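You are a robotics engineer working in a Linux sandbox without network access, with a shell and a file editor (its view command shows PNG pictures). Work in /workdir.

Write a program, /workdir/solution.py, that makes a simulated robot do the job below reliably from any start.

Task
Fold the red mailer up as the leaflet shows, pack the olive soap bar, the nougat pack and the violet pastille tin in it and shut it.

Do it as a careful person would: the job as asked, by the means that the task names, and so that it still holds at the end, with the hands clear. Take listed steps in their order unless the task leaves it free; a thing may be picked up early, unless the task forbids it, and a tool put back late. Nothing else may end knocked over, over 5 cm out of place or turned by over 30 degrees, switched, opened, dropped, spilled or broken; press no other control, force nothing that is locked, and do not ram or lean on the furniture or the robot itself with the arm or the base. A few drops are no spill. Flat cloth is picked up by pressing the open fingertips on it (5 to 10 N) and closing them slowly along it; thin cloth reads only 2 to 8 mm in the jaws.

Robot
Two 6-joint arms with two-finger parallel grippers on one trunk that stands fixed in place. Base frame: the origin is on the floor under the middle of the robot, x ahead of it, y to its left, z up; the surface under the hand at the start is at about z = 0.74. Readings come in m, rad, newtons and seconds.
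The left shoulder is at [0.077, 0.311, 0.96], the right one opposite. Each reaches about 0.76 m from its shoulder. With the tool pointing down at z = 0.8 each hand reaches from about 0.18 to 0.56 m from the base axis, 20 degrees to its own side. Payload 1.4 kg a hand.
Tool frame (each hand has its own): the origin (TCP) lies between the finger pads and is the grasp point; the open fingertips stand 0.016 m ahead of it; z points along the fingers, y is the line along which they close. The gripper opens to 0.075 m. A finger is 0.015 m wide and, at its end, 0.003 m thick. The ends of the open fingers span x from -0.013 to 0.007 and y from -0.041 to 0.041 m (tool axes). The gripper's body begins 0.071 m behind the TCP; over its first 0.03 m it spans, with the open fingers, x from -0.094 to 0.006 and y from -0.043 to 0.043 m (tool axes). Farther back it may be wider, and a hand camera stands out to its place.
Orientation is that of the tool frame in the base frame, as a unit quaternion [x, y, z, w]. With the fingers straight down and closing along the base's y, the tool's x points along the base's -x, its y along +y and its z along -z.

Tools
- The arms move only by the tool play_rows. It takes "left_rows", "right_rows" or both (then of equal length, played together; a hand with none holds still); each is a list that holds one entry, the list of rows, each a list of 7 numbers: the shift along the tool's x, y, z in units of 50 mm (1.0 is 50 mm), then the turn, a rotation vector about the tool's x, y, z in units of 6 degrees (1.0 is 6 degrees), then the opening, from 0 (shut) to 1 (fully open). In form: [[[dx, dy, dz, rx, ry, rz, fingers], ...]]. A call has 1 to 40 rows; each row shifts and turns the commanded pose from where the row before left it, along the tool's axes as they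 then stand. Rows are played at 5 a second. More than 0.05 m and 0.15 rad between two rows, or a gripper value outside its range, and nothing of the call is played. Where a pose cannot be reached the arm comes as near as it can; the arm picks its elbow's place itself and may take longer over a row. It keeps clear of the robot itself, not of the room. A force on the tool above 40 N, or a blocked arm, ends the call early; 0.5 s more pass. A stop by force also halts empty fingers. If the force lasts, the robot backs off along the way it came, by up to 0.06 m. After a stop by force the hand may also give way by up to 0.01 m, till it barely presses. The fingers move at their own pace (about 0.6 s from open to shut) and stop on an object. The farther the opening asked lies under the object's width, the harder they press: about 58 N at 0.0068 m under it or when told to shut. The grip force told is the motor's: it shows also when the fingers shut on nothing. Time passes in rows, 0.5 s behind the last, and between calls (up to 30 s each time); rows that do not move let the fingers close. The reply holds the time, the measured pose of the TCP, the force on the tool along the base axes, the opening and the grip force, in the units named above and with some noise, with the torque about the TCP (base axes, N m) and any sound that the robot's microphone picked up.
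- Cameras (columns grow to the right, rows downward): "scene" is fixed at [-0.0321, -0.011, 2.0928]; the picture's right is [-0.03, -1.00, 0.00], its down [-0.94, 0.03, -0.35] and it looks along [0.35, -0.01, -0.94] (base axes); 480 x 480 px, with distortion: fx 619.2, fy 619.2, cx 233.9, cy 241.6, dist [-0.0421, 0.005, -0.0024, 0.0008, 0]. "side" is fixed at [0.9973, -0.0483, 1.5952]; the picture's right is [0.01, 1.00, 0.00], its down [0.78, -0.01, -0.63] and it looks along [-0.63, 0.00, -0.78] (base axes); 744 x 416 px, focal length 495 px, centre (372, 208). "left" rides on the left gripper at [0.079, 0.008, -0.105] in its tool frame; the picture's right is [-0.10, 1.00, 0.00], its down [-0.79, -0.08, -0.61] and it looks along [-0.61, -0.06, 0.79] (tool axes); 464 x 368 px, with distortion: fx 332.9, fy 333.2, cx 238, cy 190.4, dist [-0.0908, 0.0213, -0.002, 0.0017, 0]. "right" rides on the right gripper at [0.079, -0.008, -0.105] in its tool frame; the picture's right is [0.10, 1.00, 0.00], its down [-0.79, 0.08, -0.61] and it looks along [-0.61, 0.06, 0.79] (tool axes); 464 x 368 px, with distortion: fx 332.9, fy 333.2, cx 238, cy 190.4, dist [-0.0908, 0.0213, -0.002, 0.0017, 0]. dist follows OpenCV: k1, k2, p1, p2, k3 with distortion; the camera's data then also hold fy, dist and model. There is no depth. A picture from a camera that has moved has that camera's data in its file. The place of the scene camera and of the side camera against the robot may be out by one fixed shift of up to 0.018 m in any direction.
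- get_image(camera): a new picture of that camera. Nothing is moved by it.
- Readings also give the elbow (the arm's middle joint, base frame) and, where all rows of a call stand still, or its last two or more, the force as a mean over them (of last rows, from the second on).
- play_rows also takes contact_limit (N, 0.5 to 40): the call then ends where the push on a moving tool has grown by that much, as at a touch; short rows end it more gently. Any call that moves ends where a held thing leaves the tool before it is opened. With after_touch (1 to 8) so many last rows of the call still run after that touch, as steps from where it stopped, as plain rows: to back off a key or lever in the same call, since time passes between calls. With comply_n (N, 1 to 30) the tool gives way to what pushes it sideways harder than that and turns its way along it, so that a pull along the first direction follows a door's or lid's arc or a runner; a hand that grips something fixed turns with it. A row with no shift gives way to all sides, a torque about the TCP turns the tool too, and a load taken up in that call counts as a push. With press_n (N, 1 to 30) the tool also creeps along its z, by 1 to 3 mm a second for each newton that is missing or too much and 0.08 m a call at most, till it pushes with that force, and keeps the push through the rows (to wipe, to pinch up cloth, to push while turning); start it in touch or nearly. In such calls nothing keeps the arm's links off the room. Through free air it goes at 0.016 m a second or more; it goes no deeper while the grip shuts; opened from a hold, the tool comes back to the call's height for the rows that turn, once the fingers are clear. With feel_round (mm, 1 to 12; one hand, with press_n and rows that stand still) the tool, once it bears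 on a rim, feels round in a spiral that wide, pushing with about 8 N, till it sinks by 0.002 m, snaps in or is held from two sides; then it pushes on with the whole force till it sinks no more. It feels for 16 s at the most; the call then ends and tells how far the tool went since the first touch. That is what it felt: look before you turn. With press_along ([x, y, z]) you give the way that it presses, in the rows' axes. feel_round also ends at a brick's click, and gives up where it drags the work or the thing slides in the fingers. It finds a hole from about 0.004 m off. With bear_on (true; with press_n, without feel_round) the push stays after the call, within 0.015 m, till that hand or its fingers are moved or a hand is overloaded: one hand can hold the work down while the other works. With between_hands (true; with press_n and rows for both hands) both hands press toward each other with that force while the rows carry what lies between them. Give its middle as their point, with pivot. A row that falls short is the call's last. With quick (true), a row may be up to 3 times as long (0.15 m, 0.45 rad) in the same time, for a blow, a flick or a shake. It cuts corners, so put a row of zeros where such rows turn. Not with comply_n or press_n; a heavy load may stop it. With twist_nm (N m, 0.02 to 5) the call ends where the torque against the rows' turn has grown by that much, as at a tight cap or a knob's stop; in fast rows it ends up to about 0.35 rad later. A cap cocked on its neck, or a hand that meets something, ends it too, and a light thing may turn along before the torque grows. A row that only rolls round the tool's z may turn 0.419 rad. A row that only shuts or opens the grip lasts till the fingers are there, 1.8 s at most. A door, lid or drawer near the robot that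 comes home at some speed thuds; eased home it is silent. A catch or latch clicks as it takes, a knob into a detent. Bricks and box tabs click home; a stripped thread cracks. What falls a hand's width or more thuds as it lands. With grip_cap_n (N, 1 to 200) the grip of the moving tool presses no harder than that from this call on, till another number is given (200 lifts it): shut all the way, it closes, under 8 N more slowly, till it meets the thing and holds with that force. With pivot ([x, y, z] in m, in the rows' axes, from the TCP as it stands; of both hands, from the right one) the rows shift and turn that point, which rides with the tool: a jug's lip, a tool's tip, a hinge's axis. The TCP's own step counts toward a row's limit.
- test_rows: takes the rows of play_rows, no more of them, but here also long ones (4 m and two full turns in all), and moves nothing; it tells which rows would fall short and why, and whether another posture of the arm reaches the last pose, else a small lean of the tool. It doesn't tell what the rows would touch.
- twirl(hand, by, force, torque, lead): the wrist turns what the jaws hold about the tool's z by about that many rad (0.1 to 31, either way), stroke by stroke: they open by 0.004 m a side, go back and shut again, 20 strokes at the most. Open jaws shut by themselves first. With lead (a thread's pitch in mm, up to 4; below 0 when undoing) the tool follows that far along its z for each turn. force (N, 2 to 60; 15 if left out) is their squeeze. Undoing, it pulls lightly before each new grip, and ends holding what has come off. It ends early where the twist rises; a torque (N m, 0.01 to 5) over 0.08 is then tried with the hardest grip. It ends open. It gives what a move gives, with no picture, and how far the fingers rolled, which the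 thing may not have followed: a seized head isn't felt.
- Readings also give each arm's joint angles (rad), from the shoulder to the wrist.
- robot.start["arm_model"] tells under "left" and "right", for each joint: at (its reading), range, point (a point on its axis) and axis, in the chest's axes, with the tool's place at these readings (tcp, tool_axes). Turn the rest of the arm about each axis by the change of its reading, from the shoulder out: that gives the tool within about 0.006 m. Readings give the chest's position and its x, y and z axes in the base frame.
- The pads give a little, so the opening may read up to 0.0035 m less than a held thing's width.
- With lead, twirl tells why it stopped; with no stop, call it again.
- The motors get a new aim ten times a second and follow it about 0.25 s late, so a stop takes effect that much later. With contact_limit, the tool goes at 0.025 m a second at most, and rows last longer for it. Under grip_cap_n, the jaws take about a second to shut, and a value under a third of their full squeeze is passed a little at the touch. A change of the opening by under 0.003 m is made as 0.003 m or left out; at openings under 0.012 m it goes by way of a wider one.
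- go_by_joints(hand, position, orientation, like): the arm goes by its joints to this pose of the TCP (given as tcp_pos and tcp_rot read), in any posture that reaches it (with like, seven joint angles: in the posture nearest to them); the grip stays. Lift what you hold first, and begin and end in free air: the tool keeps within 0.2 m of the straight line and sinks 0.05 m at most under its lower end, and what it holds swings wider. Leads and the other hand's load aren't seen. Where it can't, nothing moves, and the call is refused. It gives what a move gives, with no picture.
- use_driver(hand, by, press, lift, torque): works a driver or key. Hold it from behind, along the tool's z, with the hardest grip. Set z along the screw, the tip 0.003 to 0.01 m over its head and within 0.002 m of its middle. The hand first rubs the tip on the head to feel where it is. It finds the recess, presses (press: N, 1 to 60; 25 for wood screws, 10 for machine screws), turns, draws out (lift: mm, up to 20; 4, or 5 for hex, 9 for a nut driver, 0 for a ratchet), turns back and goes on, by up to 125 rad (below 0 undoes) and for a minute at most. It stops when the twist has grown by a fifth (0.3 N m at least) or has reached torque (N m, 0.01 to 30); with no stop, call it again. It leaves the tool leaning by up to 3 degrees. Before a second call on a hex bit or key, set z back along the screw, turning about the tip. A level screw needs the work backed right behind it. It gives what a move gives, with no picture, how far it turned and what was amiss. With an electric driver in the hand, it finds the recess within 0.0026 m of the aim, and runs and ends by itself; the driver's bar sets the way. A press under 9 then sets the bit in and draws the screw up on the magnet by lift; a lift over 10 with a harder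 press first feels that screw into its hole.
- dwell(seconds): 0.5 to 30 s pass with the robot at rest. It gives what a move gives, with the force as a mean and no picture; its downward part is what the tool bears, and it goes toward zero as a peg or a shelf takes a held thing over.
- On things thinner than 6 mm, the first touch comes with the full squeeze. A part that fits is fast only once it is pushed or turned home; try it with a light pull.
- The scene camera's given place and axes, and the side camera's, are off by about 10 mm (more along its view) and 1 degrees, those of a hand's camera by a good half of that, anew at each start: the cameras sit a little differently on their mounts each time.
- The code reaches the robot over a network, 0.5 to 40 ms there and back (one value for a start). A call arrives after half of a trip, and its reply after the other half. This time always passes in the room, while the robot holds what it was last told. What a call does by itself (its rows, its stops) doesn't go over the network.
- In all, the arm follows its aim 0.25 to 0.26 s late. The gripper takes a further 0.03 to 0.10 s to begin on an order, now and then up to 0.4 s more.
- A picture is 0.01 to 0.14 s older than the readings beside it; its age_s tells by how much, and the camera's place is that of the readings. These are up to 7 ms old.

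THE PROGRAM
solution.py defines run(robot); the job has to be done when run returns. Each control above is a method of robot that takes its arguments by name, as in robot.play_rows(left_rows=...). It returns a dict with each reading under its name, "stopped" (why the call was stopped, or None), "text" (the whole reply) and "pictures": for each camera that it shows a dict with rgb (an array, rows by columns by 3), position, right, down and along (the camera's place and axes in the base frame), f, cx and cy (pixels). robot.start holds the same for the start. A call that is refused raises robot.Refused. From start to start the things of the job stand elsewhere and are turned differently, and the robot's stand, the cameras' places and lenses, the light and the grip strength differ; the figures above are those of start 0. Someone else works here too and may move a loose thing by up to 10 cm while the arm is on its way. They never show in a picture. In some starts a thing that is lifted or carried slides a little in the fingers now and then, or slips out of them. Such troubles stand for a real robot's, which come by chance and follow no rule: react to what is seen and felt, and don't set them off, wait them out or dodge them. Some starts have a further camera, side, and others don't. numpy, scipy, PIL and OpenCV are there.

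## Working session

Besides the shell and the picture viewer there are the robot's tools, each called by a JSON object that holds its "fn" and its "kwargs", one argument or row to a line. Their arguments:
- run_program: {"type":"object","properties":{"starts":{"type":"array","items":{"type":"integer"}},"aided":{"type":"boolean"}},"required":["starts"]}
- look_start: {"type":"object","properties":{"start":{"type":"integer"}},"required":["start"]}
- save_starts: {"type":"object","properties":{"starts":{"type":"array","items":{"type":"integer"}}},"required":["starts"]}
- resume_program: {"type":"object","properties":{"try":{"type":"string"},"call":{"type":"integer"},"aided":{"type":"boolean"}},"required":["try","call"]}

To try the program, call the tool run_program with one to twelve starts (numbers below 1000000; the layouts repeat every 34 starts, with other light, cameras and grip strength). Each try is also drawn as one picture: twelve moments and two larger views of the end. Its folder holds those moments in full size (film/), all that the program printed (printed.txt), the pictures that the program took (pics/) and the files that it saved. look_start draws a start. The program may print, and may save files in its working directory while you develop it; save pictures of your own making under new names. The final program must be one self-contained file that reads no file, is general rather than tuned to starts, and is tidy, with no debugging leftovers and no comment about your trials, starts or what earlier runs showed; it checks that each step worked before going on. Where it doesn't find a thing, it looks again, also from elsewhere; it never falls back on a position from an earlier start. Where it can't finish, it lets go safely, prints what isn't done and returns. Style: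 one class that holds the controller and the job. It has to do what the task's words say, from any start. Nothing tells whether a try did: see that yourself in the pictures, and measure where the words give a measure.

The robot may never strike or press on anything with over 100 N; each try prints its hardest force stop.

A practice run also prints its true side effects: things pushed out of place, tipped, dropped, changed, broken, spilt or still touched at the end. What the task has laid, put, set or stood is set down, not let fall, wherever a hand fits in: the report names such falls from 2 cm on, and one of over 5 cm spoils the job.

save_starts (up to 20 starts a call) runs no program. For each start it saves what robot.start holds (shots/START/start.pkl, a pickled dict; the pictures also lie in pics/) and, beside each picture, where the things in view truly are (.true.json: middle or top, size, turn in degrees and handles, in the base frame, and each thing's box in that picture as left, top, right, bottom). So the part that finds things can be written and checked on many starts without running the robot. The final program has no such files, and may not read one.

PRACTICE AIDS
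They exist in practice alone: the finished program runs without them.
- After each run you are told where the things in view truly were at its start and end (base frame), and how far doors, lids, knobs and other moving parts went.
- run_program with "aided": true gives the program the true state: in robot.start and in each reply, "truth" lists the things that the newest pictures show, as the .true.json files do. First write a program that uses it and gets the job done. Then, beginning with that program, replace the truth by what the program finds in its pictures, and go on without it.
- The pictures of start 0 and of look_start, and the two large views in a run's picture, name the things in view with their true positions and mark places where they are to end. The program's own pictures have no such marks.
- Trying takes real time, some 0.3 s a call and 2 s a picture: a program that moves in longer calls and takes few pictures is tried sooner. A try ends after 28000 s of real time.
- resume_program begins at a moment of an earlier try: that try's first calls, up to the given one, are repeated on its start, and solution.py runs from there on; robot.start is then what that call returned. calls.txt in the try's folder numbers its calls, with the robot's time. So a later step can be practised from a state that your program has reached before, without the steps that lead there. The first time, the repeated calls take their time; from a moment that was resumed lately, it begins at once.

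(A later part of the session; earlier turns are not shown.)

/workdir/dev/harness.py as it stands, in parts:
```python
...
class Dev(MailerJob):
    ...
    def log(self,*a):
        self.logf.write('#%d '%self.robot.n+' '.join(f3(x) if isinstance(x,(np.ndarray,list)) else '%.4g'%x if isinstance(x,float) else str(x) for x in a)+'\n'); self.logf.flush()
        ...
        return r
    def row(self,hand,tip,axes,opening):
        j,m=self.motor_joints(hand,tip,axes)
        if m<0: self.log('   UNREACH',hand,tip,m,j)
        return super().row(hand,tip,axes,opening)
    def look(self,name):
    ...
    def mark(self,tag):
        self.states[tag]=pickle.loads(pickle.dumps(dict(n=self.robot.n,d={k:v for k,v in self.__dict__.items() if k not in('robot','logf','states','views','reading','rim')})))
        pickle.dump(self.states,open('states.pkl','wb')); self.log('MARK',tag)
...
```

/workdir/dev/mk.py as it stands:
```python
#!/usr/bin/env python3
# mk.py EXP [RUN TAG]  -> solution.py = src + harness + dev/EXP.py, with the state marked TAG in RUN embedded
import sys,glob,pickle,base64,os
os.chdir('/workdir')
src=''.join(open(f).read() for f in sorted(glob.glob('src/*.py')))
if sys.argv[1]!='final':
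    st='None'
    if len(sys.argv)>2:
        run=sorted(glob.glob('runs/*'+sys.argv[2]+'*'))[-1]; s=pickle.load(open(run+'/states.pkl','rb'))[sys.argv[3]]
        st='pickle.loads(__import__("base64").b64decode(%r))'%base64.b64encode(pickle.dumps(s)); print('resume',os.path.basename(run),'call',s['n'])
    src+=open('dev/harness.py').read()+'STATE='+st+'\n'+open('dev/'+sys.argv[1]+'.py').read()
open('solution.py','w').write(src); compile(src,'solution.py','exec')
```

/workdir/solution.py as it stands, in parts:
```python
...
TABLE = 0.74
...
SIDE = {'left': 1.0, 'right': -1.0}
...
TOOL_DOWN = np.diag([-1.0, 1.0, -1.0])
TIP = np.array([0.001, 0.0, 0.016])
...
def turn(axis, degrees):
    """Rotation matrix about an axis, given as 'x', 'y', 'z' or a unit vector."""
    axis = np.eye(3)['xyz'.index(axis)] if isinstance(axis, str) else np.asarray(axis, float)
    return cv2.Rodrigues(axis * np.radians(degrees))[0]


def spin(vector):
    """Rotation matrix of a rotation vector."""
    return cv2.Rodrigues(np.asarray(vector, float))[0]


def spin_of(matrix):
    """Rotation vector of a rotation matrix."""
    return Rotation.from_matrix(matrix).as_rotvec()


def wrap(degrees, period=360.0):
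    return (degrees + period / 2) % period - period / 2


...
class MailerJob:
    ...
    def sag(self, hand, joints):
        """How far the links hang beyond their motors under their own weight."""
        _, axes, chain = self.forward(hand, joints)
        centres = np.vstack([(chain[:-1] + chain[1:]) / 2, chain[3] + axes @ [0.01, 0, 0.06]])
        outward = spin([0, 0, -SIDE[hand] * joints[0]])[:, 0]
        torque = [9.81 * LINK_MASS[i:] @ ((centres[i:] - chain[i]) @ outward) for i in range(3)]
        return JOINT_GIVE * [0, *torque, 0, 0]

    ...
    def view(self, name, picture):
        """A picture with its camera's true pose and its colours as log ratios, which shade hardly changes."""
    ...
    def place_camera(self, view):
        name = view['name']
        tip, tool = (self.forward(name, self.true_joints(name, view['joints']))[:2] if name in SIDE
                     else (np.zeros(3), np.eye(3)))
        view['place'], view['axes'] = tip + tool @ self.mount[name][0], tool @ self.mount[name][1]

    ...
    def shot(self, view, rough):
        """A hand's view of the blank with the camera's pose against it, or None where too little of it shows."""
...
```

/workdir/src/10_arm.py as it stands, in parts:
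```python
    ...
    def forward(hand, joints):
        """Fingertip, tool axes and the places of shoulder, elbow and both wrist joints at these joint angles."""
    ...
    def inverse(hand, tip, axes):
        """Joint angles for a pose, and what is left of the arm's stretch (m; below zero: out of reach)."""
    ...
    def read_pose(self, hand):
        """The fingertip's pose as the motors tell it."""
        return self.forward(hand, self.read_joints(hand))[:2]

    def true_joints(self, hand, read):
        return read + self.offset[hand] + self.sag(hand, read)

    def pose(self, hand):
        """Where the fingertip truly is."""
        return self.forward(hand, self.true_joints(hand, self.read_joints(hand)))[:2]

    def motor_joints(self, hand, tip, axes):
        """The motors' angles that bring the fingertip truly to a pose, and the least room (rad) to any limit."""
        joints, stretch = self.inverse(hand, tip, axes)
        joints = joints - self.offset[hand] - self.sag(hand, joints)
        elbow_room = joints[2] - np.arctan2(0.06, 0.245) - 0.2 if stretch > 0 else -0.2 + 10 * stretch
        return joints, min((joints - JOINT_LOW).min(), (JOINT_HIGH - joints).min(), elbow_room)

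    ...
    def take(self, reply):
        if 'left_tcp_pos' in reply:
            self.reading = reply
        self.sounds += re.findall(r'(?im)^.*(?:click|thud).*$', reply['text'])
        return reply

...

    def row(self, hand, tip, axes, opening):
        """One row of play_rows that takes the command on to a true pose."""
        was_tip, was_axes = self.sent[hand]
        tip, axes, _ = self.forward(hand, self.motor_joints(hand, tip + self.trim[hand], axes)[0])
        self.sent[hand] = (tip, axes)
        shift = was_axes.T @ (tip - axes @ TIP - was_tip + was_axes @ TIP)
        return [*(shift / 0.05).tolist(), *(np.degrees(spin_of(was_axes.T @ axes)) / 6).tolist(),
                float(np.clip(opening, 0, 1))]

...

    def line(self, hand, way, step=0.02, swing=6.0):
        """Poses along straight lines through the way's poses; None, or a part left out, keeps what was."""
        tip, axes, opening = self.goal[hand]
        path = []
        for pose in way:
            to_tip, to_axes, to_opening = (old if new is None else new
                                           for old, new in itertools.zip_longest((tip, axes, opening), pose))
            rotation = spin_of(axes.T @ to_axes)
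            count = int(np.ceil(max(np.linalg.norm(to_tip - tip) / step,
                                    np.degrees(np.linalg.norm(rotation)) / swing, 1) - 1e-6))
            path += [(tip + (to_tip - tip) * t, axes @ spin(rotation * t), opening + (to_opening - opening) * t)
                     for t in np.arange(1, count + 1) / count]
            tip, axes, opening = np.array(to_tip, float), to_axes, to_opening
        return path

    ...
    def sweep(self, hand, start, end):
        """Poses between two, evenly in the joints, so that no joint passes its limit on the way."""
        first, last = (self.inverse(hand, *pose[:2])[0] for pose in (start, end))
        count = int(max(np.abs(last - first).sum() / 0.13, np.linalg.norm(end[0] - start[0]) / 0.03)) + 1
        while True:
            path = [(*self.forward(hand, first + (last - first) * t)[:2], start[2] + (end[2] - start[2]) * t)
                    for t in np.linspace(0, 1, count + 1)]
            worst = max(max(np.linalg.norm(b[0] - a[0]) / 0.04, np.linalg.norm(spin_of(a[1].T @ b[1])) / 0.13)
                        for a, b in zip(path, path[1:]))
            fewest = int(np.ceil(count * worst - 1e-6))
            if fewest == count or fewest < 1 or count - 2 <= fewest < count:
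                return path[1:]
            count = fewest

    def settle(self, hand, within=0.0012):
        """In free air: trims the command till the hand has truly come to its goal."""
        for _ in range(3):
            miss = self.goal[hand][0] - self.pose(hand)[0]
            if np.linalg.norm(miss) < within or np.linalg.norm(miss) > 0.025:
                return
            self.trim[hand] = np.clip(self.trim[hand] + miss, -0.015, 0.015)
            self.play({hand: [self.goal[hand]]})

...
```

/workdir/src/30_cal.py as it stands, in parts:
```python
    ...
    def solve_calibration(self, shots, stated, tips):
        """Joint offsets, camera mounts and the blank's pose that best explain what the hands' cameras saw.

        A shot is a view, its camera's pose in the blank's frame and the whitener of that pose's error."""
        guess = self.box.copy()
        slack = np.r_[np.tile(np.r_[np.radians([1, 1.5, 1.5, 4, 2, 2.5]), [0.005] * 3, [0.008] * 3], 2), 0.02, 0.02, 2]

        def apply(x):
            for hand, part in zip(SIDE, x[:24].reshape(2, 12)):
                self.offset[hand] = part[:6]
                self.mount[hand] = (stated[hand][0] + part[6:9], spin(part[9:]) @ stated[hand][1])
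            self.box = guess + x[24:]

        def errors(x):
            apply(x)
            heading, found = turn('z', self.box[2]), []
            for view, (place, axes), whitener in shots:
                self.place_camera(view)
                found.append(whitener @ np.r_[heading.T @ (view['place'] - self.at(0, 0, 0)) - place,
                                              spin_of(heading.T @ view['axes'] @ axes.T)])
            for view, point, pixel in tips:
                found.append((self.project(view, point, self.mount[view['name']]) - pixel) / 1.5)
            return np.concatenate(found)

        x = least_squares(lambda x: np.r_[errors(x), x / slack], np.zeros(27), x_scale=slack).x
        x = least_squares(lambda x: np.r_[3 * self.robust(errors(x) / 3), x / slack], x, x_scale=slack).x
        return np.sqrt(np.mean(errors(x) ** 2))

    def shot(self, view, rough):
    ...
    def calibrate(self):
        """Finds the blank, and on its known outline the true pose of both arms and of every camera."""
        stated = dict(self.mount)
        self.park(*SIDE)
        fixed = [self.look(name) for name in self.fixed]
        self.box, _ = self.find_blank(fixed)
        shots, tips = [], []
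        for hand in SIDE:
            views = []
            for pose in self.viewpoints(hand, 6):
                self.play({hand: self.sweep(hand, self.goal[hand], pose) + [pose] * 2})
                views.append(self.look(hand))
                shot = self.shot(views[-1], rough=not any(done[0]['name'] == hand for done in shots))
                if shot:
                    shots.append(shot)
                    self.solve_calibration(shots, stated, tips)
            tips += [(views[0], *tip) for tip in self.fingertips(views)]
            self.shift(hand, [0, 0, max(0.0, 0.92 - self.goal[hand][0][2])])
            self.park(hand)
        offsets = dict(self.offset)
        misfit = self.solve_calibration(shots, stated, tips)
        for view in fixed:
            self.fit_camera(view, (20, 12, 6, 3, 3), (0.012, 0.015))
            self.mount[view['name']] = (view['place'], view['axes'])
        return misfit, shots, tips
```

{"fn": "run_program", "kwargs": {
  "starts": [6,0,13],
  "aided": true
}}

```text
start 6: the program ran to its end; ended at 7 s after 6 calls; force stops 0; side effects: none; picture: runs/013_start6/film.png
truly, at the start (base frame, m): red mailer middle [0.417, -0.08, 0.741], turned -90.0 degrees; olive soap bar middle [0.566, 0.16, 0.748], turned -23.0 degrees; red mailer inside top [0.421, -0.08, 0.743], turned -90.0 degrees; nougat pack middle [0.536, -0.344, 0.748], turned -64.0 degrees; violet pastille tin middle [0.382, 0.238, 0.748], turned -32.0 degrees; red mailer right front ear middle [0.333, -0.194, 0.741], turned to -0.0 degrees (shut 90.0, open 0.0); red mailer front wall middle [0.332, -0.08, 0.741], turned to 0.0 degrees (shut 90.0, open 0.0); red mailer left front ear middle [0.333, 0.034, 0.741], turned to -0.0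 degrees (shut 90.0, open 0.0); red mailer right outer wall middle [0.417, -0.205, 0.741], turned to -0.0 degrees (shut 90.0, open 0.0); red mailer right wall top middle [0.417, -0.24, 0.741], turned to 0.0 degrees (shut 90.0, open 0.0); red mailer left wall top middle [0.417, 0.08, 0.741], turned to 0.0 degrees (shut 90.0, open 0.0); red mailer left inner wall middle [0.417, 0.114, 0.741], turned to 0.0 degrees (shut 90.0, open 0.0); red mailer left outer wall middle [0.417, 0.045, 0.741], turned to -0.0 degrees (shut 90.0, open 0.0); red mailer right inner wall middle [0.417, -0.274, 0.741], turned to 0.0 degrees (shut 90.0, open 0.0); red mailer right back ear middle [0.501, -0.194, 0.741], turned to 0.0 degrees (shut 90.0, open 0.0); red mailer back wall middle [0.503, -0.08, 0.741], turned to -0.0 degrees (shut 90.0, open 0.0)
truly, at the end (base frame, m): red mailer middle [0.417, -0.08, 0.741], turned -90.0 degrees; olive soap bar middle [0.566, 0.16, 0.748], turned -23.0 degrees; red mailer inside top [0.421, -0.08, 0.743], turned -90.0 degrees; nougat pack middle [0.536, -0.344, 0.748], turned -64.0 degrees; violet pastille tin middle [0.382, 0.238, 0.748], turned -32.0 degrees; red mailer left front ear middle [0.333, 0.034, 0.741], turned to -0.0 degrees (shut 90.0, open 0.0); red mailer left outer wall middle [0.417, 0.045, 0.741], turned to -0.0 degrees (shut 90.0, open 0.0); red mailer left wall top middle [0.417, 0.08, 0.741], turned to 0.0 degrees (shut 90.0, open 0.0); red mailer left inner wall middle [0.417, 0.114, 0.741], turned to 0.0 degrees (shut 90.0, open 0.0); red mailer front wall middle [0.332, -0.08, 0.741], turned to 0.0 degrees (shut 90.0, open 0.0); red mailer left back ear middle [0.501, 0.034, 0.741], turned to 0.0 degrees (shut 90.0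, open 0.0); small tower leg middle [0.299, -0.414, 0.766], turned -90.0 degrees; small tower leg middle [0.305, -0.483, 0.766], turned 90.0 degrees; red mailer back wall middle [0.503, -0.08, 0.741], turned to -0.0 degrees (shut 90.0, open 0.0); small tower leg middle [0.299, -0.546, 0.766], turned 0.0 degrees; tower arch middle [0.368, -0.435, 0.762], turned -90.0 degrees
truly, parts that move: red mailer right front ear turns from 90 (shut) to 0 (open) degrees: -0 at the start, -0 to -0 on the way, -0 at the end; red mailer front wall turns from 90 (shut) to 0 (open) degrees: 0 at the start, 0 to 0 on the way, 0 at the end; red mailer left front ear turns from 90 (shut) to 0 (open) degrees: -0 at the start, -0 to -0 on the way, -0 at the end; red mailer right outer wall turns from 90 (shut) to 0 (open) degrees: -0 at the start, -0 to -0 on the way, -0 at the end; red mailer right wall top turns from 90 (shut) to 0 (open) degrees: 0 at the start, 0 to 0 on the way, 0 at the end; red mailer left wall top turns from 90 (shut) to 0 (open) degrees: 0 at the start, 0 to 0 on the way, 0 at the end; red mailer left inner wall turns from 90 (shut) to 0 (open) degrees: 0 at the start, 0 to 0 on the way, 0 at the end; red mailer left outer wall turns from 90 (shut) to 0 (open) degrees: -0 at the start, -0 to -0 on the way, -0 at the end
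 + [pose] * 2})
    ~~~~~~~~~^^^^^^^^^^^^^^^^^^^^^^^^^^^^^^^^^^^^^^^^^^^^^^^^^^^^^^^^^^^^^^
  File "solution.py", line 205, in play
    reply = self.take(self.robot.play_rows(**rows, **options))
                      ~~~~~~~~~~~~~~~~~~~~^^^^^^^^^^^^^^^^^^^
  File "solution.py", line 591, in g
    s.n+=1; return f(**kw)
                   ~^^^^^^
           ~~~~~~~~~~~~^^
Refused: row 1 steps farther than a row can; nothing moved

start 0: the program ran to its end; ended at 6 s after 6 calls; force stops 0; side effects: none; picture: runs/013_start0/film.png
truly, at the start (base frame, m): red mailer middle [0.36, -0.084, 0.741], turned -91.0 degrees; olive soap bar middle [0.614, 0.182, 0.748], turned 46.0 degrees; red mailer inside top [0.364, -0.084, 0.743], turned -91.0 degrees; nougat pack middle [0.548, -0.297, 0.748], turned -77.0 degrees; violet pastille tin middle [0.386, 0.202, 0.748], turned 157.0 degrees; red mailer right front ear middle [0.274, -0.196, 0.741], turned to -0.0 degrees (shut 90.0, open 0.0); red mailer front wall middle [0.275, -0.083, 0.741], turned to 0.0 degrees (shut 90.0, open 0.0); red mailer right outer wall middle [0.358, -0.209, 0.741], turned to -0.0 degrees (shut 90.0, open 0.0); red mailer right wall top middle [0.358, -0.244, 0.741], turned to 0.0 degrees (shut 90.0, open 0.0); red mailer right inner wall middle [0.357, -0.278, 0.741], turned to 0.0 degrees (shut 90.0, open 0.0); red mailer right back ear middle [0.443, -0.199, 0.741], turned to 0.0 degrees (shut 90.0, open 0.0); red mailer back wall middle [0.446, -0.085, 0.741], turned to -0.0 degrees (shut 90.0, open 0.0); red mailer left front ear middle [0.278, 0.031, 0.741], turned to -0.0 degrees (shut 90.0, open 0.0); red mailer left outer wall middle [0.362, 0.041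, 0.741], turned to -0.0 degrees (shut 90.0, open 0.0); red mailer left wall top middle [0.363, 0.076, 0.741], turned to 0.0 degrees (shut 90.0, open 0.0); red mailer left back ear middle [0.446, 0.028, 0.741], turned to 0.0 degrees (shut 90.0, open 0.0)
truly, at the end (base frame, m): red mailer middle [0.36, -0.084, 0.741], turned -91.0 degrees; olive soap bar middle [0.614, 0.182, 0.748], turned 46.0 degrees; red mailer inside top [0.364, -0.084, 0.743], turned -91.0 degrees; nougat pack middle [0.548, -0.297, 0.748], turned -77.0 degrees; violet pastille tin middle [0.386, 0.202, 0.748], turned 157.0 degrees; red mailer left front ear middle [0.278, 0.031, 0.741], turned to -0.0 degrees (shut 90.0, open 0.0); red mailer left wall top middle [0.363, 0.076, 0.741], turned to 0.0 degrees (shut 90.0, open 0.0); red mailer left outer wall middle [0.362, 0.041, 0.741], turned to -0.0 degrees (shut 90.0, open 0.0); red mailer left inner wall middle [0.364, 0.11, 0.741], turned to 0.0 degrees (shut 90.0, open 0.0); red mailer left back ear middle [0.446, 0.028, 0.741], turned to 0.0 degrees (shut 90.0, open 0.0); red mailer front wall middle [0.275, -0.083, 0.741], turned to 0.0 degrees (shut 90.0, open 0.0); small tower leg middle [0.299, -0.414, 0.766], turned -90.0 degrees; small tower leg middle [0.305, -0.483, 0.766], turned 90.0 degrees; red mailer back wall middle [0.446, -0.085, 0.741], turned to -0.0 degrees (shut 90.0, open 0.0); small tower leg middle [0.299, -0.546, 0.766], turned 0.0 degrees; tower arch middle [0.368, -0.435, 0.762], turned -90.0 degrees
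truly, parts that move: red mailer right front ear turns from 90 (shut) to 0 (open) degrees: -0 at the start, -0 to -0 on the way, -0 at the end; red mailer front wall turns from 90 (shut) to 0 (open) degrees: 0 at the start, 0 to 0 on the way, 0 at the end; red mailer right outer wall turns from 90 (shut) to 0 (open) degrees: -0 at the start, -0 to -0 on the way, -0 at the end; red mailer right wall top turns from 90 (shut) to 0 (open) degrees: 0 at the start, 0 to 0 on the way, 0 at the end; red mailer right inner wall turns from 90 (shut) to 0 (open) degrees: 0 at the start, 0 to 0 on the way, 0 at the end; red mailer right back ear turns from 90 (shut) to 0 (open) degrees: 0 at the start, 0 to 0 on the way, 0 at the end; red mailer back wall turns from 90 (shut) to 0 (open) degrees: -0 at the start, -0 to -0 on the way, -0 at the end; red mailer left front ear turns from 90 (shut) to 0 (open) degrees: -0 at the start, -0 to -0 on the way, -0 at the end
 + [pose] * 2})
    ~~~~~~~~~^^^^^^^^^^^^^^^^^^^^^^^^^^^^^^^^^^^^^^^^^^^^^^^^^^^^^^^^^^^^^^
  File "solution.py", line 205, in play
    reply = self.take(self.robot.play_rows(**rows, **options))
                      ~~~~~~~~~~~~~~~~~~~~^^^^^^^^^^^^^^^^^^^
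  File "solution.py", line 591, in g
    s.n+=1; return f(**kw)
                   ~^^^^^^
           ~~~~~~~~~~~~^^
Refused: row 1 steps farther than a row can; nothing moved

start 13: the program ran to its end; ended at 56 s after 31 calls; force stops 0; side effects: none; picture: runs/013_start13/film.png
truly, at the start (base frame, m): red mailer middle [0.485, 0.033, 0.741], turned 65.0 degrees; olive soap bar middle [0.378, 0.28, 0.748], turned 36.0 degrees; red mailer inside top [0.481, 0.034, 0.743], turned 65.0 degrees; nougat pack middle [0.473, -0.257, 0.748], turned 125.0 degrees; violet pastille tin middle [0.275, 0.278, 0.748], turned -39.0 degrees; red mailer right lid wing middle [0.375, 0.199, 0.741], turned to 0.0 degrees (shut 90.0, open 0.0); red mailer left back ear middle [0.361, -0.036, 0.741], turned to 0.0 degrees (shut 90.0, open 0.0); red mailer right back ear middle [0.456, 0.171, 0.741], turned to 0.0 degrees (shut 90.0, open 0.0); red mailer left inner wall middle [0.404, -0.144, 0.741], turned to 0.0 degrees (shut 90.0, open 0.0); red mailer left wall top middle [0.419, -0.113, 0.741], turned to 0.0 degrees (shut 90.0, open 0.0); red mailer left lid wing middle [0.287, 0.008, 0.741], turned to 0.0 degrees (shut 90.0, open 0.0); red mailer left outer wall middle [0.433, -0.081, 0.741], turned to -0.0 degrees (shut 90.0, open 0.0); red mailer lid middle [0.331, 0.103, 0.741], turned to -0.0 degrees (shut 90.0, open 0.0); red mailer tuck flap middle [0.258, 0.137, 0.741], turned to -0.0 degrees (shut 90.0, open 0.0); red mailer back wall middle [0.407, 0.068, 0.741], turned to -0.0 degrees (shut 90.0, open 0.0); red mailer right outer wall middle [0.537, 0.146, 0.741], turned to -0.0 degrees (shut 90.0, open 0.0)
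truly, at the end (base frame, m): red mailer middle [0.485, 0.033, 0.741], turned 65.0 degrees; olive soap bar middle [0.378, 0.28, 0.748], turned 36.0 degrees; red mailer inside top [0.481, 0.034, 0.743], turned 65.0 degrees; nougat pack middle [0.473, -0.257, 0.748], turned 125.0 degrees; violet pastille tin middle [0.275, 0.278, 0.748], turned -39.0 degrees; small tower leg middle [0.305, -0.433, 0.766], turned 90.0 degrees; small tower leg middle [0.299, -0.496, 0.766], turned 0.0 degrees; small tower leg middle [0.299, -0.364, 0.766], turned -90.0 degrees; tower arch middle [0.368, -0.47, 0.762], turned -90.0 degrees; tower arch middle [0.368, -0.385, 0.762], turned -90.0 degrees; small tower leg middle [0.299, -0.553, 0.766], turned -90.0 degrees; tower arch middle [0.42, -0.47, 0.762], turned -90.0 degrees; tower arch middle [0.42, -0.385, 0.762], turned -90.0 degrees; narrow tower shaft middle [0.34, -0.61, 0.761], turned -90.0 degrees; large tower leg middle [0.487, -0.467, 0.773], turned -90.0 degrees; large tower leg middle [0.497, -0.381, 0.773], turned 180.0 degrees
truly, parts that move: red mailer right lid wing turns from 90 (shut) to 0 (open) degrees: 0 at the start, 0 to 0 on the way, 0 at the end; red mailer left back ear turns from 90 (shut) to 0 (open) degrees: 0 at the start, 0 to 0 on the way, 0 at the end; red mailer right back ear turns from 90 (shut) to 0 (open) degrees: 0 at the start, 0 to 0 on the way, 0 at the end; red mailer left inner wall turns from 90 (shut) to 0 (open) degrees: 0 at the start, 0 to 0 on the way, 0 at the end; red mailer left wall top turns from 90 (shut) to 0 (open) degrees: 0 at the start, 0 to 0 on the way, 0 at the end; red mailer left lid wing turns from 90 (shut) to 0 (open) degrees: 0 at the start, 0 to 0 on the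 way, 0 at the end; red mailer left outer wall turns from 90 (shut) to 0 (open) degrees: -0 at the start, -0 to -0 on the way, -0 at the end; red mailer lid turns from 90 (shut) to 0 (open) degrees: -0 at the start, -0 to -0 on the way, -0 at the end
```

```bash
cd /workdir; cat runs/013_start13/log.txt; python3 - <<'E'
import re
s=open('src/10_arm.py').read()
a=s.index('    def row(self'); b=s.index('    def line(self')
s=s[:a]+'''    def command(self, hand, tip, axes):
        """The pose to ask of the motors so that the fingertip truly comes to this one."""
        return self.forward(hand, self.motor_joints(hand, tip + self.trim[hand], axes)[0])[:2]

    def play(self, paths, **options):
        """Plays a list of poses (tip, axes, opening) for each hand, one a row. False if the robot stopped early."""
        count = max(map(len, paths.values()))
        rows = {hand: [] for hand in paths}
        for index in range(count):
            steps = {}
            for hand, path in paths.items():
                self.goal[hand] = path[min(index, len(path) - 1)]
                (was_tip, was_axes), (tip, axes) = self.sent[hand], self.command(hand, *self.goal[hand][:2])
                steps[hand] = (was_axes.T @ (tip - axes @ TIP - was_tip + was_axes @ TIP), spin_of(was_axes.T @ axes))
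                self.sent[hand] = (tip, axes)
            parts = 1 + int(max(max(np.linalg.norm(shift) / 0.048, np.linalg.norm(rotation) / 0.145)
                                for shift, rotation in steps.values()))
            for hand, (shift, rotation) in steps.items():
                rows[hand] += [[*(spin(-rotation * part / parts) @ shift / parts / 0.05).tolist(),
                                *(np.degrees(rotation) / parts / 6).tolist(), float(np.clip(self.goal[hand][2], 0, 1))]
                               for part in range(parts)]
        for first in range(0, len(rows[hand]), 40):
            reply = self.take(self.robot.play_rows(**{f'{hand}_rows': [rows[hand][first:first + 40]] for hand in rows},
                                                   **options))
            if reply['stopped']:
                for hand in rows:
                    self.sent[hand] = self.read_pose(hand)
                    self.goal[hand] = (*self.pose(hand), self.goal[hand][2])
                return False
        return True

'''+s[b:]
a=s.index('        count = int(max(np.abs(last'); b=s.index('    def settle')
s=s[:a]+'''        poses = [self.forward(hand, first + (last - first) * t) for t in np.linspace(0, 1, 21)]
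        pace = max(max(np.linalg.norm(b[0] - a[0]) / 0.04, np.linalg.norm(spin_of(a[1].T @ b[1])) / 0.13)
                   for a, b in zip(poses, poses[1:]))
        return [(*self.forward(hand, first + (last - first) * t)[:2], start[2] + (end[2] - start[2]) * t)
                for t in np.linspace(0, 1, int(20 * pace) + 2)[1:]]

'''+s[b:]
open('src/10_arm.py','w').write(s)
s=open('src/30_cal.py').read()
s=s.replace('''        return np.sqrt(np.mean(errors(x) ** 2))
''','''        misfit = np.sqrt(np.mean(errors(x) ** 2))
        for hand in SIDE:
            joints = self.true_joints(hand, self.inverse(hand, *self.sent[hand])[0])
            self.goal[hand] = (*self.forward(hand, joints)[:2], self.goal[hand][2])
        return misfit
''').replace("        offsets = dict(self.offset)\n","")
open('src/30_cal.py','w').write(s)
s=open('dev/harness.py').read()
s=s.replace("def row(self,hand,tip,axes,opening):","def command(self,hand,tip,axes):").replace("super().row(hand,tip,axes,opening)","super().command(hand,tip,axes)")
open('dev/harness.py','w').write(s)
E
dev/mk.py x1; cat > dev/lg <<'E'
#!/bin/bash
cd /workdir; for d in $(ls -d runs/$(ls runs | tail -1 | cut -c1-3)*); do [ -n "$1" ] && [[ $d != *"$1" ]] && continue; echo "== $d"; sed 's/\[0\./[./g; s/ 0\./ ./g; s/-0\./-./g; s/  */ /g' $d/log.txt; done
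E
```

```text
#31 misfit 1.11 shots [('l', 173, 2), ('l', 180, 7), ('l', 175, 3), ('l', 202, 6), ('l', 183, 6), ('l', 196, 4), ('r', 209, 3), ('r', 170, 1), ('r', 174, 9), ('r', 158, 1), ('r', 151, 0), ('r', 201, 1)] tips 4 cpu 9.342 clock 56.1
#31 left [1.3 -0.9 -1.4 -3.1 -0.3 2] [82.6 6.2 -120]
#31 right [-1.2 -0.8 -1.4 0.5 1.6 0.1] [77.6 -9.4 -118.7]
#31 box [0.4951 0.0208 154] [0.485 0.033 155]
#31 MARK cal
```

{"fn": "run_program", "kwargs": {
  "starts": [6,0],
  "aided": true
}}

```text
start 6: the program ran to its end; ended at 60 s after 31 calls; force stops 0; side effects: none; picture: runs/014_start6/film.png
truly, at the start (base frame, m): red mailer middle [0.417, -0.08, 0.741], turned -90.0 degrees; olive soap bar middle [0.566, 0.16, 0.748], turned -23.0 degrees; red mailer inside top [0.421, -0.08, 0.743], turned -90.0 degrees; nougat pack middle [0.536, -0.344, 0.748], turned -64.0 degrees; violet pastille tin middle [0.382, 0.238, 0.748], turned -32.0 degrees; red mailer right front ear middle [0.333, -0.194, 0.741], turned to -0.0 degrees (shut 90.0, open 0.0); red mailer front wall middle [0.332, -0.08, 0.741], turned to 0.0 degrees (shut 90.0, open 0.0); red mailer left front ear middle [0.333, 0.034, 0.741], turned to -0.0 degrees (shut 90.0, open 0.0); red mailer right outer wall middle [0.417, -0.205, 0.741], turned to -0.0 degrees (shut 90.0, open 0.0); red mailer right wall top middle [0.417, -0.24, 0.741], turned to 0.0 degrees (shut 90.0, open 0.0); red mailer left wall top middle [0.417, 0.08, 0.741], turned to 0.0 degrees (shut 90.0, open 0.0); red mailer left inner wall middle [0.417, 0.114, 0.741], turned to 0.0 degrees (shut 90.0, open 0.0); red mailer left outer wall middle [0.417, 0.045, 0.741], turned to -0.0 degrees (shut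 90.0, open 0.0); red mailer right inner wall middle [0.417, -0.274, 0.741], turned to 0.0 degrees (shut 90.0, open 0.0); red mailer right back ear middle [0.501, -0.194, 0.741], turned to 0.0 degrees (shut 90.0, open 0.0); red mailer back wall middle [0.503, -0.08, 0.741], turned to -0.0 degrees (shut 90.0, open 0.0)
truly, at the end (base frame, m): red mailer middle [0.417, -0.08, 0.741], turned -90.0 degrees; olive soap bar middle [0.566, 0.16, 0.748], turned -23.0 degrees; red mailer inside top [0.421, -0.08, 0.743], turned -90.0 degrees; nougat pack middle [0.536, -0.344, 0.748], turned -64.0 degrees; violet pastille tin middle [0.382, 0.238, 0.748], turned -32.0 degrees; small tower leg middle [0.299, -0.414, 0.766], turned -90.0 degrees; small tower leg middle [0.305, -0.483, 0.766], turned 90.0 degrees; small tower leg middle [0.299, -0.546, 0.766], turned 0.0 degrees; tower arch middle [0.368, -0.435, 0.762], turned -90.0 degrees; tower arch middle [0.368, -0.52, 0.762], turned -90.0 degrees; small tower leg middle [0.299, -0.603, 0.766], turned -90.0 degrees; tower arch middle [0.42, -0.435, 0.762], turned -90.0 degrees; tower arch middle [0.42, -0.52, 0.762], turned -90.0 degrees; narrow tower shaft middle [0.34, -0.66, 0.761], turned -90.0 degrees; large tower leg middle [0.487, -0.517, 0.773], turned -90.0 degrees; large tower leg middle [0.497, -0.431, 0.773], turned 180.0 degrees
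truly, parts that move: red mailer right front ear turns from 90 (shut) to 0 (open) degrees: -0 at the start, -0 to -0 on the way, -0 at the end; red mailer front wall turns from 90 (shut) to 0 (open) degrees: 0 at the start, 0 to 0 on the way, 0 at the end; red mailer left front ear turns from 90 (shut) to 0 (open) degrees: -0 at the start, -0 to -0 on the way, -0 at the end; red mailer right outer wall turns from 90 (shut) to 0 (open) degrees: -0 at the start, -0 to -0 on the way, -0 at the end; red mailer right wall top turns from 90 (shut) to 0 (open) degrees: 0 at the start, 0 to 0 on the way, 0 at the end; red mailer left wall top turns from 90 (shut) to 0 (open) degrees: 0 at the start, 0 to 0 on the way, 0 at the end; red mailer left inner wall turns from 90 (shut) to 0 (open) degrees: 0 at the start, 0 to 0 on the way, 0 at the end; red mailer left outer wall turns from 90 (shut) to 0 (open) degrees: -0 at the start, -0 to -0 on the way, -0 at the end

start 0: the program ran to its end; ended at 60 s after 31 calls; force stops 0; side effects: none; picture: runs/014_start0/film.png
truly, at the start (base frame, m): red mailer middle [0.36, -0.084, 0.741], turned -91.0 degrees; olive soap bar middle [0.614, 0.182, 0.748], turned 46.0 degrees; red mailer inside top [0.364, -0.084, 0.743], turned -91.0 degrees; nougat pack middle [0.548, -0.297, 0.748], turned -77.0 degrees; violet pastille tin middle [0.386, 0.202, 0.748], turned 157.0 degrees; red mailer right front ear middle [0.274, -0.196, 0.741], turned to -0.0 degrees (shut 90.0, open 0.0); red mailer front wall middle [0.275, -0.083, 0.741], turned to 0.0 degrees (shut 90.0, open 0.0); red mailer right outer wall middle [0.358, -0.209, 0.741], turned to -0.0 degrees (shut 90.0, open 0.0); red mailer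 right wall top middle [0.358, -0.244, 0.741], turned to 0.0 degrees (shut 90.0, open 0.0); red mailer right inner wall middle [0.357, -0.278, 0.741], turned to 0.0 degrees (shut 90.0, open 0.0); red mailer right back ear middle [0.443, -0.199, 0.741], turned to 0.0 degrees (shut 90.0, open 0.0); red mailer back wall middle [0.446, -0.085, 0.741], turned to -0.0 degrees (shut 90.0, open 0.0); red mailer left front ear middle [0.278, 0.031, 0.741], turned to -0.0 degrees (shut 90.0, open 0.0); red mailer left outer wall middle [0.362, 0.041, 0.741], turned to -0.0 degrees (shut 90.0, open 0.0); red mailer left wall top middle [0.363, 0.076, 0.741], turned to 0.0 degrees (shut 90.0, open 0.0); red mailer left back ear middle [0.446, 0.028, 0.741], turned to 0.0 degrees (shut 90.0, open 0.0)
truly, at the end (base frame, m): red mailer middle [0.36, -0.084, 0.741], turned -91.0 degrees; olive soap bar middle [0.614, 0.182, 0.748], turned 46.0 degrees; red mailer inside top [0.364, -0.084, 0.743], turned -91.0 degrees; nougat pack middle [0.548, -0.297, 0.748], turned -77.0 degrees; violet pastille tin middle [0.386, 0.202, 0.748], turned 157.0 degrees; small tower leg middle [0.299, -0.414, 0.766], turned -90.0 degrees; small tower leg middle [0.305, -0.483, 0.766], turned 90.0 degrees; small tower leg middle [0.299, -0.546, 0.766], turned 0.0 degrees; tower arch middle [0.368, -0.435, 0.762], turned -90.0 degrees; tower arch middle [0.368, -0.52, 0.762], turned -90.0 degrees; small tower leg middle [0.299, -0.603, 0.766], turned -90.0 degrees; tower arch middle [0.42, -0.435, 0.762], turned -90.0 degrees; tower arch middle [0.42, -0.52, 0.762], turned -90.0 degrees; red mailer right inner wall middle [0.357, -0.278, 0.741], turned to 0.0 degrees (shut 90.0, open 0.0); narrow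 tower shaft middle [0.34, -0.66, 0.761], turned -90.0 degrees; red mailer right wall top middle [0.358, -0.244, 0.741], turned to 0.0 degrees (shut 90.0, open 0.0)
truly, parts that move: red mailer right front ear turns from 90 (shut) to 0 (open) degrees: -0 at the start, -0 to -0 on the way, -0 at the end; red mailer front wall turns from 90 (shut) to 0 (open) degrees: 0 at the start, 0 to 0 on the way, 0 at the end; red mailer right outer wall turns from 90 (shut) to 0 (open) degrees: -0 at the start, -0 to -0 on the way, -0 at the end; red mailer right wall top turns from 90 (shut) to 0 (open) degrees: 0 at the start, 0 to 0 on the way, 0 at the end; red mailer right inner wall turns from 90 (shut) to 0 (open) degrees: 0 at the start, 0 to 0 on the way, 0 at the end; red mailer right back ear turns from 90 (shut) to 0 (open) degrees: 0 at the start, 0 to 0 on the way, 0 at the end; red mailer back wall turns from 90 (shut) to 0 (open) degrees: -0 at the start, -0 to -0 on the way, -0 at the end; red mailer left front ear turns from 90 (shut) to 0 (open) degrees: -0 at the start, -0 to -0 on the way, -0 at the end
```

```bash
cd /workdir; dev/lg; tail -3 runs/014_start6/calls.txt | cut -c1-200
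```

```text
== runs/014_start0
#31 misfit 1.546 shots [('l', 219, 5), ('l', 192, 2), ('l', 193, 1), ('l', 142, 6), ('l', 171, 0), ('l', 128, 3), ('r', 220, 3), ('r', 212, 3), ('r', 175, 3), ('r', 210, 4), ('r', 183, 1), ('r', 183, 1)] tips 4 cpu 10.2 clock 59.8
#31 left [-2.3 -.7 -.9 .4 -.3 -2.9] [78 5.7 -115]
#31 right [1.3 -1.2 -1.5 -3.9 -1 1.2] [87.4 -5.1 -122.8]
#31 box [.3729 -.0732 .9643] [.36 -.084 -1]
#31 MARK cal
== runs/014_start6
#31 misfit 1.123 shots [('l', 216, 3), ('l', 197, 5), ('l', 178, 2), ('l', 163, 3), ('l', 163, 0), ('l', 191, 1), ('r', 229, 4), ('r', 172, 2), ('r', 202, 1), ('r', 174, 0), ('r', 167, 1), ('r', 217, 1)] tips 4 cpu 9.98 clock 59.9
#31 left [-3.8 -.4 -1.1 6.2 -.3 1.5] [79.7 9.6 -124.1]
#31 right [3.1 -1.4 -.7 -2.7 1.2 -.4] [75.2 -9.2 -115.6]
#31 box [.4169 -.0635 3.002] [.417 -.08 0]
#31 MARK cal
29 55.0 s get_image
30 56.9 s play_rows
31 59.9 s play_rows
```

```bash
cd /workdir; cat > tmp/ds.py <<'E'
import sys,pickle; sys.path.insert(0,'/workdir'); import os; os.chdir('/workdir/tmp')
from solution import *
class R: pass
o=pickle.load(open('top.pkl','rb')); out=[]
P3={(d['st'],d['s']['n']):d for d in pickle.load(open('poses3.pkl','rb'))}
for run,st in (('012',6),('012',0),('012',22),('014',6),('014',0),('013',13)):
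    r=R(); r.start=pickle.load(open(f'../shots/{st}/start.pkl','rb')); J=MailerJob(r); m=o[st]['red mailer']; J.box=np.array([*m['centre'][:2],wrap(m['yaw']+90)]); prev={h:None for h in SIDE}
    if run=='012': L=[(s['cam'],s['pic'],np.delete(s['r'][s['cam']+'_joint angles'],2),P3[st,s['n']]) for s in pickle.load(open(f'../runs/012_start{st}/shots.pkl','rb')) if s['cam'] in SIDE]
    else: L=[(v['name'],v['pic'],v['pic']['joints'],None) for v in pickle.load(open(f'../runs/{run}_start{st}/views.pkl','rb')) if v['name'] in SIDE]
    for h,pic,q,d in L:
        v=J.view(h,{k:x for k,x in pic.items() if k not in('name','joints','place','axes')}); v['joints']=q; J.place_camera(v)
        if d: v['place'],v['axes']=d['t'],d['R']
        s=J.shot(v,rough=not d)
        p0=prev[h] if prev[h] is not None else J.inverse(h,np.array([.25,.44*SIDE[h],.97]),TOOL_DOWN)[0]; prev[h]=q
        if not s: print('bad',run,st,h); continue
        out.append(dict(run=run,st=st,h=h,q=q,dq=q-p0,pose=s[1],W=s[2],box=J.box.copy(),mount=J.mount[h],pic=pic if len([1 for x in out if x['st']==st and x['h']==h])<6 else None))
pickle.dump(out,open('ds.pkl','wb')); print(len(out))
E
python3 tmp/ds.py; cat > tmp/cal2.py <<'E'
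import sys,pickle; sys.path.insert(0,'/workdir'); import os; os.chdir('/workdir/tmp')
from solution import *
import solution
D=pickle.load(open('ds.pkl','rb')); J=MailerJob.__new__(MailerJob); solution.JOINT_GIVE=np.ones(6)
for d in D: d['g']=J.sag(d['h'],d['q'])
keys=sorted({(d['st'],d['h']) for d in D}); sts=sorted({d['st'] for d in D})
def cam(d,q,x):
    tip,tool,_=J.forward(d['h'],q); return tip+tool@(d['mount'][0]+x[6:9]),tool@spin(x[9:12])@d['mount'][1],tip
# linearise about per-arm fit with the box at truth
def err(d,x,dq=0,db=np.zeros(3)):
    t,Rc,tip=cam(d,d['q']+x[:6]+dq,x); b=d['box']+db; H=turn('z',b[2])
    return np.r_[H.T@(t-[b[0],b[1],TABLE])-d['pose'][0],spin_of(H.T@Rc@d['pose'][1].T)]
for k in keys:
    A=[d for d in D if (d['st'],d['h'])==k]
    x=least_squares(lambda x:np.concatenate([d['W']@err(d,x) for d in A]+[x/np.r_[[.05]*6,[.005]*3,[.008]*3]]),np.zeros(12)).x
    for d in A:
        e=err(d,x); d['e']=e; d['x']=x
        d['Jx']=np.array([err(d,x+1e-6*u)-e for u in np.eye(12)]).T/1e-6; d['Jb']=np.array([err(d,x,0,1e-6*u)-e for u in np.eye(3)]).T/1e-6
        tip,tool,ch=J.forward(d['h'],d['q']+x[:6]); H=turn('z',d['box'][2]); un=lambda v:v/np.linalg.norm(v)
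        d['Jl']=np.vstack([H.T@np.array([un(ch[1]-ch[0]),un(ch[2]-ch[1]),un(ch[3]-ch[2]),[1,0,0],[0,SIDE[d['h']],0],[0,0,1]]).T,np.zeros((3,6))])
        d['Jt']=np.array([np.r_[np.cross(H.T@ax,H.T@(tip-ch[0])),H.T@ax] for ax in np.eye(3)[:2]]).T
        d['Js']=np.r_[d['pose'][0],0,0,0][:,None]
pickle.dump(D,open('ds2.pkl','wb'))
def fit(terms,boxsig=(.0004,.0004,.3),show=True):
    cols={}; n=0
    def add(name,sig):
        nonlocal n
        if name not in cols: cols[name]=(n,np.array(sig,float)); n+=len(sig)
        return slice(cols[name][0],cols[name][0]+len(sig))
    rows=[]
    for d in D:
        k=(d['st'],d['h']); Jq=d['Jx'][:,:6]; B=[(add(('x',k),np.r_[[.05]*6,[.005]*3,[.008]*3]),d['Jx']),(add(('b',d['st']),boxsig),d['Jb'])]
        for t in terms:
            own=k if t[0].isupper() else 0; t_=t.lower()
            if t_=='g': B.append((add((t,own),[.01]*6),Jq*d['g']))
            if t_=='b': B.append((add((t,own),[.003]*6),-Jq*np.tanh(d['dq']/.02)))
            if t_=='k': B.append((add((t,own),[.02]*6),Jq*(d['q']-[0,.6,1.3,.8,1.57,0])))
            if t_=='l': B.append((add((t,own),[.003]*6),d['Jl']))
            if t_=='t': B.append((add((t,own),[.01]*2),d['Jt']))
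            if t_=='s': B.append((add((t,own),[.01]),d['Js']))
            if t_[0]=='c': m=float(t_[1:]); B.append((add((t,own),[.003]*12),np.hstack([Jq*np.sin(m*d['q']),Jq*np.cos(m*d['q'])])))
        rows.append((d,B))
    A=np.zeros((6*len(D),n)); y=np.zeros(6*len(D)); sig=np.zeros(n)
    for k,(i,s) in cols.items(): sig[i:i+len(s)]=s
    for i,(d,B) in enumerate(rows):
        for sl,M in B: A[6*i:6*i+6,sl]=d['W']@M
        y[6*i:6*i+6]=-d['W']@(d['e']-d['Jx']@d['x'])
    H=A.T@A+np.diag(sig**-2.); x=np.linalg.solve(H,A.T@y); r=A@x-y; c=r@r+((x/sig)**2).sum()
    print(terms,'chi2 %.0f / %d  -logev %.1f'%(r@r,len(r),(c+np.linalg.slogdet(H)[1]+2*np.log(sig).sum())/2))
    if show:
        for k,(i,s) in cols.items():
            if k[1]==0 and k[0] not in 'x' and not(k[0]=='b' and len(s)==3) or show==2 and k[0]!='b' or k[0]=='b' and len(s)==3 and boxsig[0]>.01: print('   ',k,np.round(x[i:i+len(s)]*([1000,1000,1] if len(s)==3 else 1000 if k[0] in 'lLsS' else 57.3),2))
for t in ([],['g'],['g','b'],['g','b','l'],['g','b','s'],['g','b','k'],['g','b','t']): fit(t)
for t in (['G','b'],['g','B'],['g','b','L'],['g','b','K'],['g','b','T'],['g','b','C1'],['g','b','C2'],['g','b','C4']): fit(t,show=0)
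fit(['g','b'],(.05,.05,5))
E
python3 tmp/cal2.py
```

```text
bad 012 6 left
131
[] chi2 2532 / 786  -logev 1923.3
['g'] chi2 2316 / 786  -logev 1801.9
    ('g', 0) [0.   0.08 0.21 0.3  0.   0.  ]
['g', 'b'] chi2 3016 / 786  -logev 2028.7
    ('g', 0) [0.   0.11 0.14 0.34 0.   0.  ]
    ('b', 0) [ 0.06  0.13  0.08 -0.    0.03 -0.02]
['g', 'b', 'l'] chi2 2447 / 786  -logev 1789.6
    ('g', 0) [0.   0.06 0.11 0.22 0.   0.  ]
    ('b', 0) [ 0.08  0.09  0.05 -0.    0.02 -0.01]
    ('l', 0) [ 0.9   0.07 -1.21 -7.22 -0.42 -0.17]
['g', 'b', 's'] chi2 3013 / 786  -logev 2028.0
    ('g', 0) [0.   0.11 0.17 0.34 0.   0.  ]
    ('b', 0) [ 0.06  0.13  0.09 -0.    0.03 -0.02]
    ('s', 0) [2.44]
['g', 'b', 'k'] chi2 2897 / 786  -logev 1987.8
    ('g', 0) [ 0.    0.25 -0.05 -0.05  0.    0.  ]
    ('b', 0) [ 0.08  0.11  0.05 -0.03  0.04 -0.02]
    ('k', 0) [ 0.2  -1.38 -0.61 -0.68  0.06 -0.01]
['g', 'b', 't'] chi2 2928 / 786  -logev 1991.8
    ('g', 0) [0.   0.11 0.12 0.32 0.   0.  ]
    ('b', 0) [ 0.05  0.13  0.09  0.    0.08 -0.01]
    ('t', 0) [-0.06 -0.37]
['G', 'b'] chi2 2794 / 786  -logev 1929.0
['g', 'B'] chi2 1977 / 786  -logev 1668.8
['g', 'b', 'L'] chi2 845 / 786  -logev 893.6
['g', 'b', 'K'] chi2 2317 / 786  -logev 1719.7
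['g', 'b', 'T'] chi2 2498 / 786  -logev 1776.6
['g', 'b', 'C1'] chi2 2359 / 786  -logev 1747.7
['g', 'b', 'C2'] chi2 2207 / 786  -logev 1685.6
['g', 'b', 'C4'] chi2 2301 / 786  -logev 1752.3
['g', 'b'] chi2 2242 / 786  -logev 1524.6
    ('b', 6) [-0.1  17.36  3.2 ]
    ('g', 0) [0.   0.11 0.12 0.4  0.   0.  ]
    ('b', 0) [ 0.06  0.13  0.08 -0.    0.02 -0.02]
    ('b', 22) [ -0.74 -13.75  -1.54]
    ('b', 13) [ 10.27 -13.93  -1.11]
```

```bash
cd /workdir; python3 - <<'E'
s=open('tmp/cal2.py').read()
s=s.replace("add(('b',d['st']),boxsig)","add(('box',d['st']+100),boxsig)").replace("B.append((add((t,own),[.003]*6),d['Jl']))","B.append((add((t,own),[.003]*3),d['Jl'][:,:3]))\n            if t_=='p': B.append((add((t,own),[.006]*3),d['Jl'][:,3:]))")
a=s.index("            if k[1]==0 and"); 
s=s[:a]+'''            if k[1]==0 or show==2 and k[0]!='box' or k[0]=='box' and boxsig[0]>.01: print('   ',k,np.round(x[i:i+len(s)]*([1000,1000,1] if k[0]=='box' else 1000 if k[0] in 'lLsSpP' else np.r_[[57.3]*6,[1000]*3,[57.3]*3] if k[0]=='x' else 57.3),1 if k[0] in 'xPL' else 2).tolist())
for t in (['g','b'],['g','b','L'],['g','b','P'],['g','b','P','L'],['g','b','P','T'],['g','B','P'],['G','b','P'],['g','b','P','l'],['g','b','P','s'],['g','b','P','k'],['g','b','P','K'],['g','b','P','C1'],['g','b','P','C2'],['g','b','P','C4']): fit(t,show=0)
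fit(['g','b','P'],show=2)
'''
open('tmp/cal2.py','w').write(s)
E
python3 tmp/cal2.py
```

```text
['g', 'b'] chi2 2191 / 786  -logev 1750.7
['g', 'b', 'L'] chi2 1531 / 786  -logev 1305.7
['g', 'b', 'P'] chi2 850 / 786  -logev 847.9
['g', 'b', 'P', 'L'] chi2 831 / 786  -logev 859.4
['g', 'b', 'P', 'T'] chi2 544 / 786  -logev 724.5
['g', 'B', 'P'] chi2 789 / 786  -logev 882.3
['G', 'b', 'P'] chi2 822 / 786  -logev 873.8
['g', 'b', 'P', 'l'] chi2 842 / 786  -logev 849.0
['g', 'b', 'P', 's'] chi2 844 / 786  -logev 848.0
['g', 'b', 'P', 'k'] chi2 832 / 786  -logev 855.9
['g', 'b', 'P', 'K'] chi2 764 / 786  -logev 914.3
['g', 'b', 'P', 'C1'] chi2 758 / 786  -logev 852.7
['g', 'b', 'P', 'C2'] chi2 701 / 786  -logev 856.5
['g', 'b', 'P', 'C4'] chi2 688 / 786  -logev 881.0
['g', 'b', 'P'] chi2 850 / 786  -logev 847.9
    ('x', (6, 'left')) [-0.9, -0.1, -0.7, 5.9, -0.1, 1.6, 3.2, 2.4, -3.3, -0.4, -0.2, -0.1]
    ('g', 0) [0.0, 0.06, 0.19, 0.32, 0.0, 0.0]
    ('b', 0) [0.08, 0.06, 0.03, 0.0, 0.01, -0.01]
    ('P', (6, 'left')) [18.0, 0.2, -0.6]
    ('x', (6, 'right')) [0.5, -0.7, -0.6, -3.1, 1.3, -0.5, -2.7, -0.7, 4.3, -0.4, -0.2, 0.0]
    ('P', (6, 'right')) [-11.7, 0.3, 1.9]
    ('x', (0, 'left')) [-0.7, 0.1, -0.2, -0.5, -0.2, -3.0, -0.2, -1.3, 6.1, 0.2, -0.2, 0.1]
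    ('P', (0, 'left')) [-1.7, -2.7, 5.2]
    ('x', (0, 'right')) [-0.8, -0.6, -0.9, -4.4, -1.0, 0.8, 9.5, 2.4, -3.1, 0.1, -0.2, -0.0]
    ('P', (0, 'right')) [-21.1, -0.8, 2.7]
    ('x', (22, 'left')) [0.1, -0.7, -0.8, -1.9, 0.2, 1.7, -1.7, -1.7, -2.6, 0.2, -0.1, -0.0]
    ('P', (22, 'left')) [-8.6, 3.1, -0.4]
    ('x', (22, 'right')) [0.2, -0.8, -0.4, 1.5, 1.5, -2.3, 2.8, 0.1, -0.6, -0.4, 0.0, -0.1]
    ('P', (22, 'right')) [6.2, -4.1, -2.2]
    ('x', (13, 'left')) [0.2, -0.5, -1.1, -3.4, -0.3, 2.1, 4.7, -1.4, 0.6, 0.4, 0.2, -0.0]
    ('P', (13, 'left')) [-15.3, 3.1, 0.1]
    ('x', (13, 'right')) [-0.3, -0.7, -0.1, -0.4, 1.5, 0.0, 0.3, -1.9, -2.6, -0.3, 0.3, 0.0]
    ('P', (13, 'right')) [-1.9, -8.6, -0.5]
```

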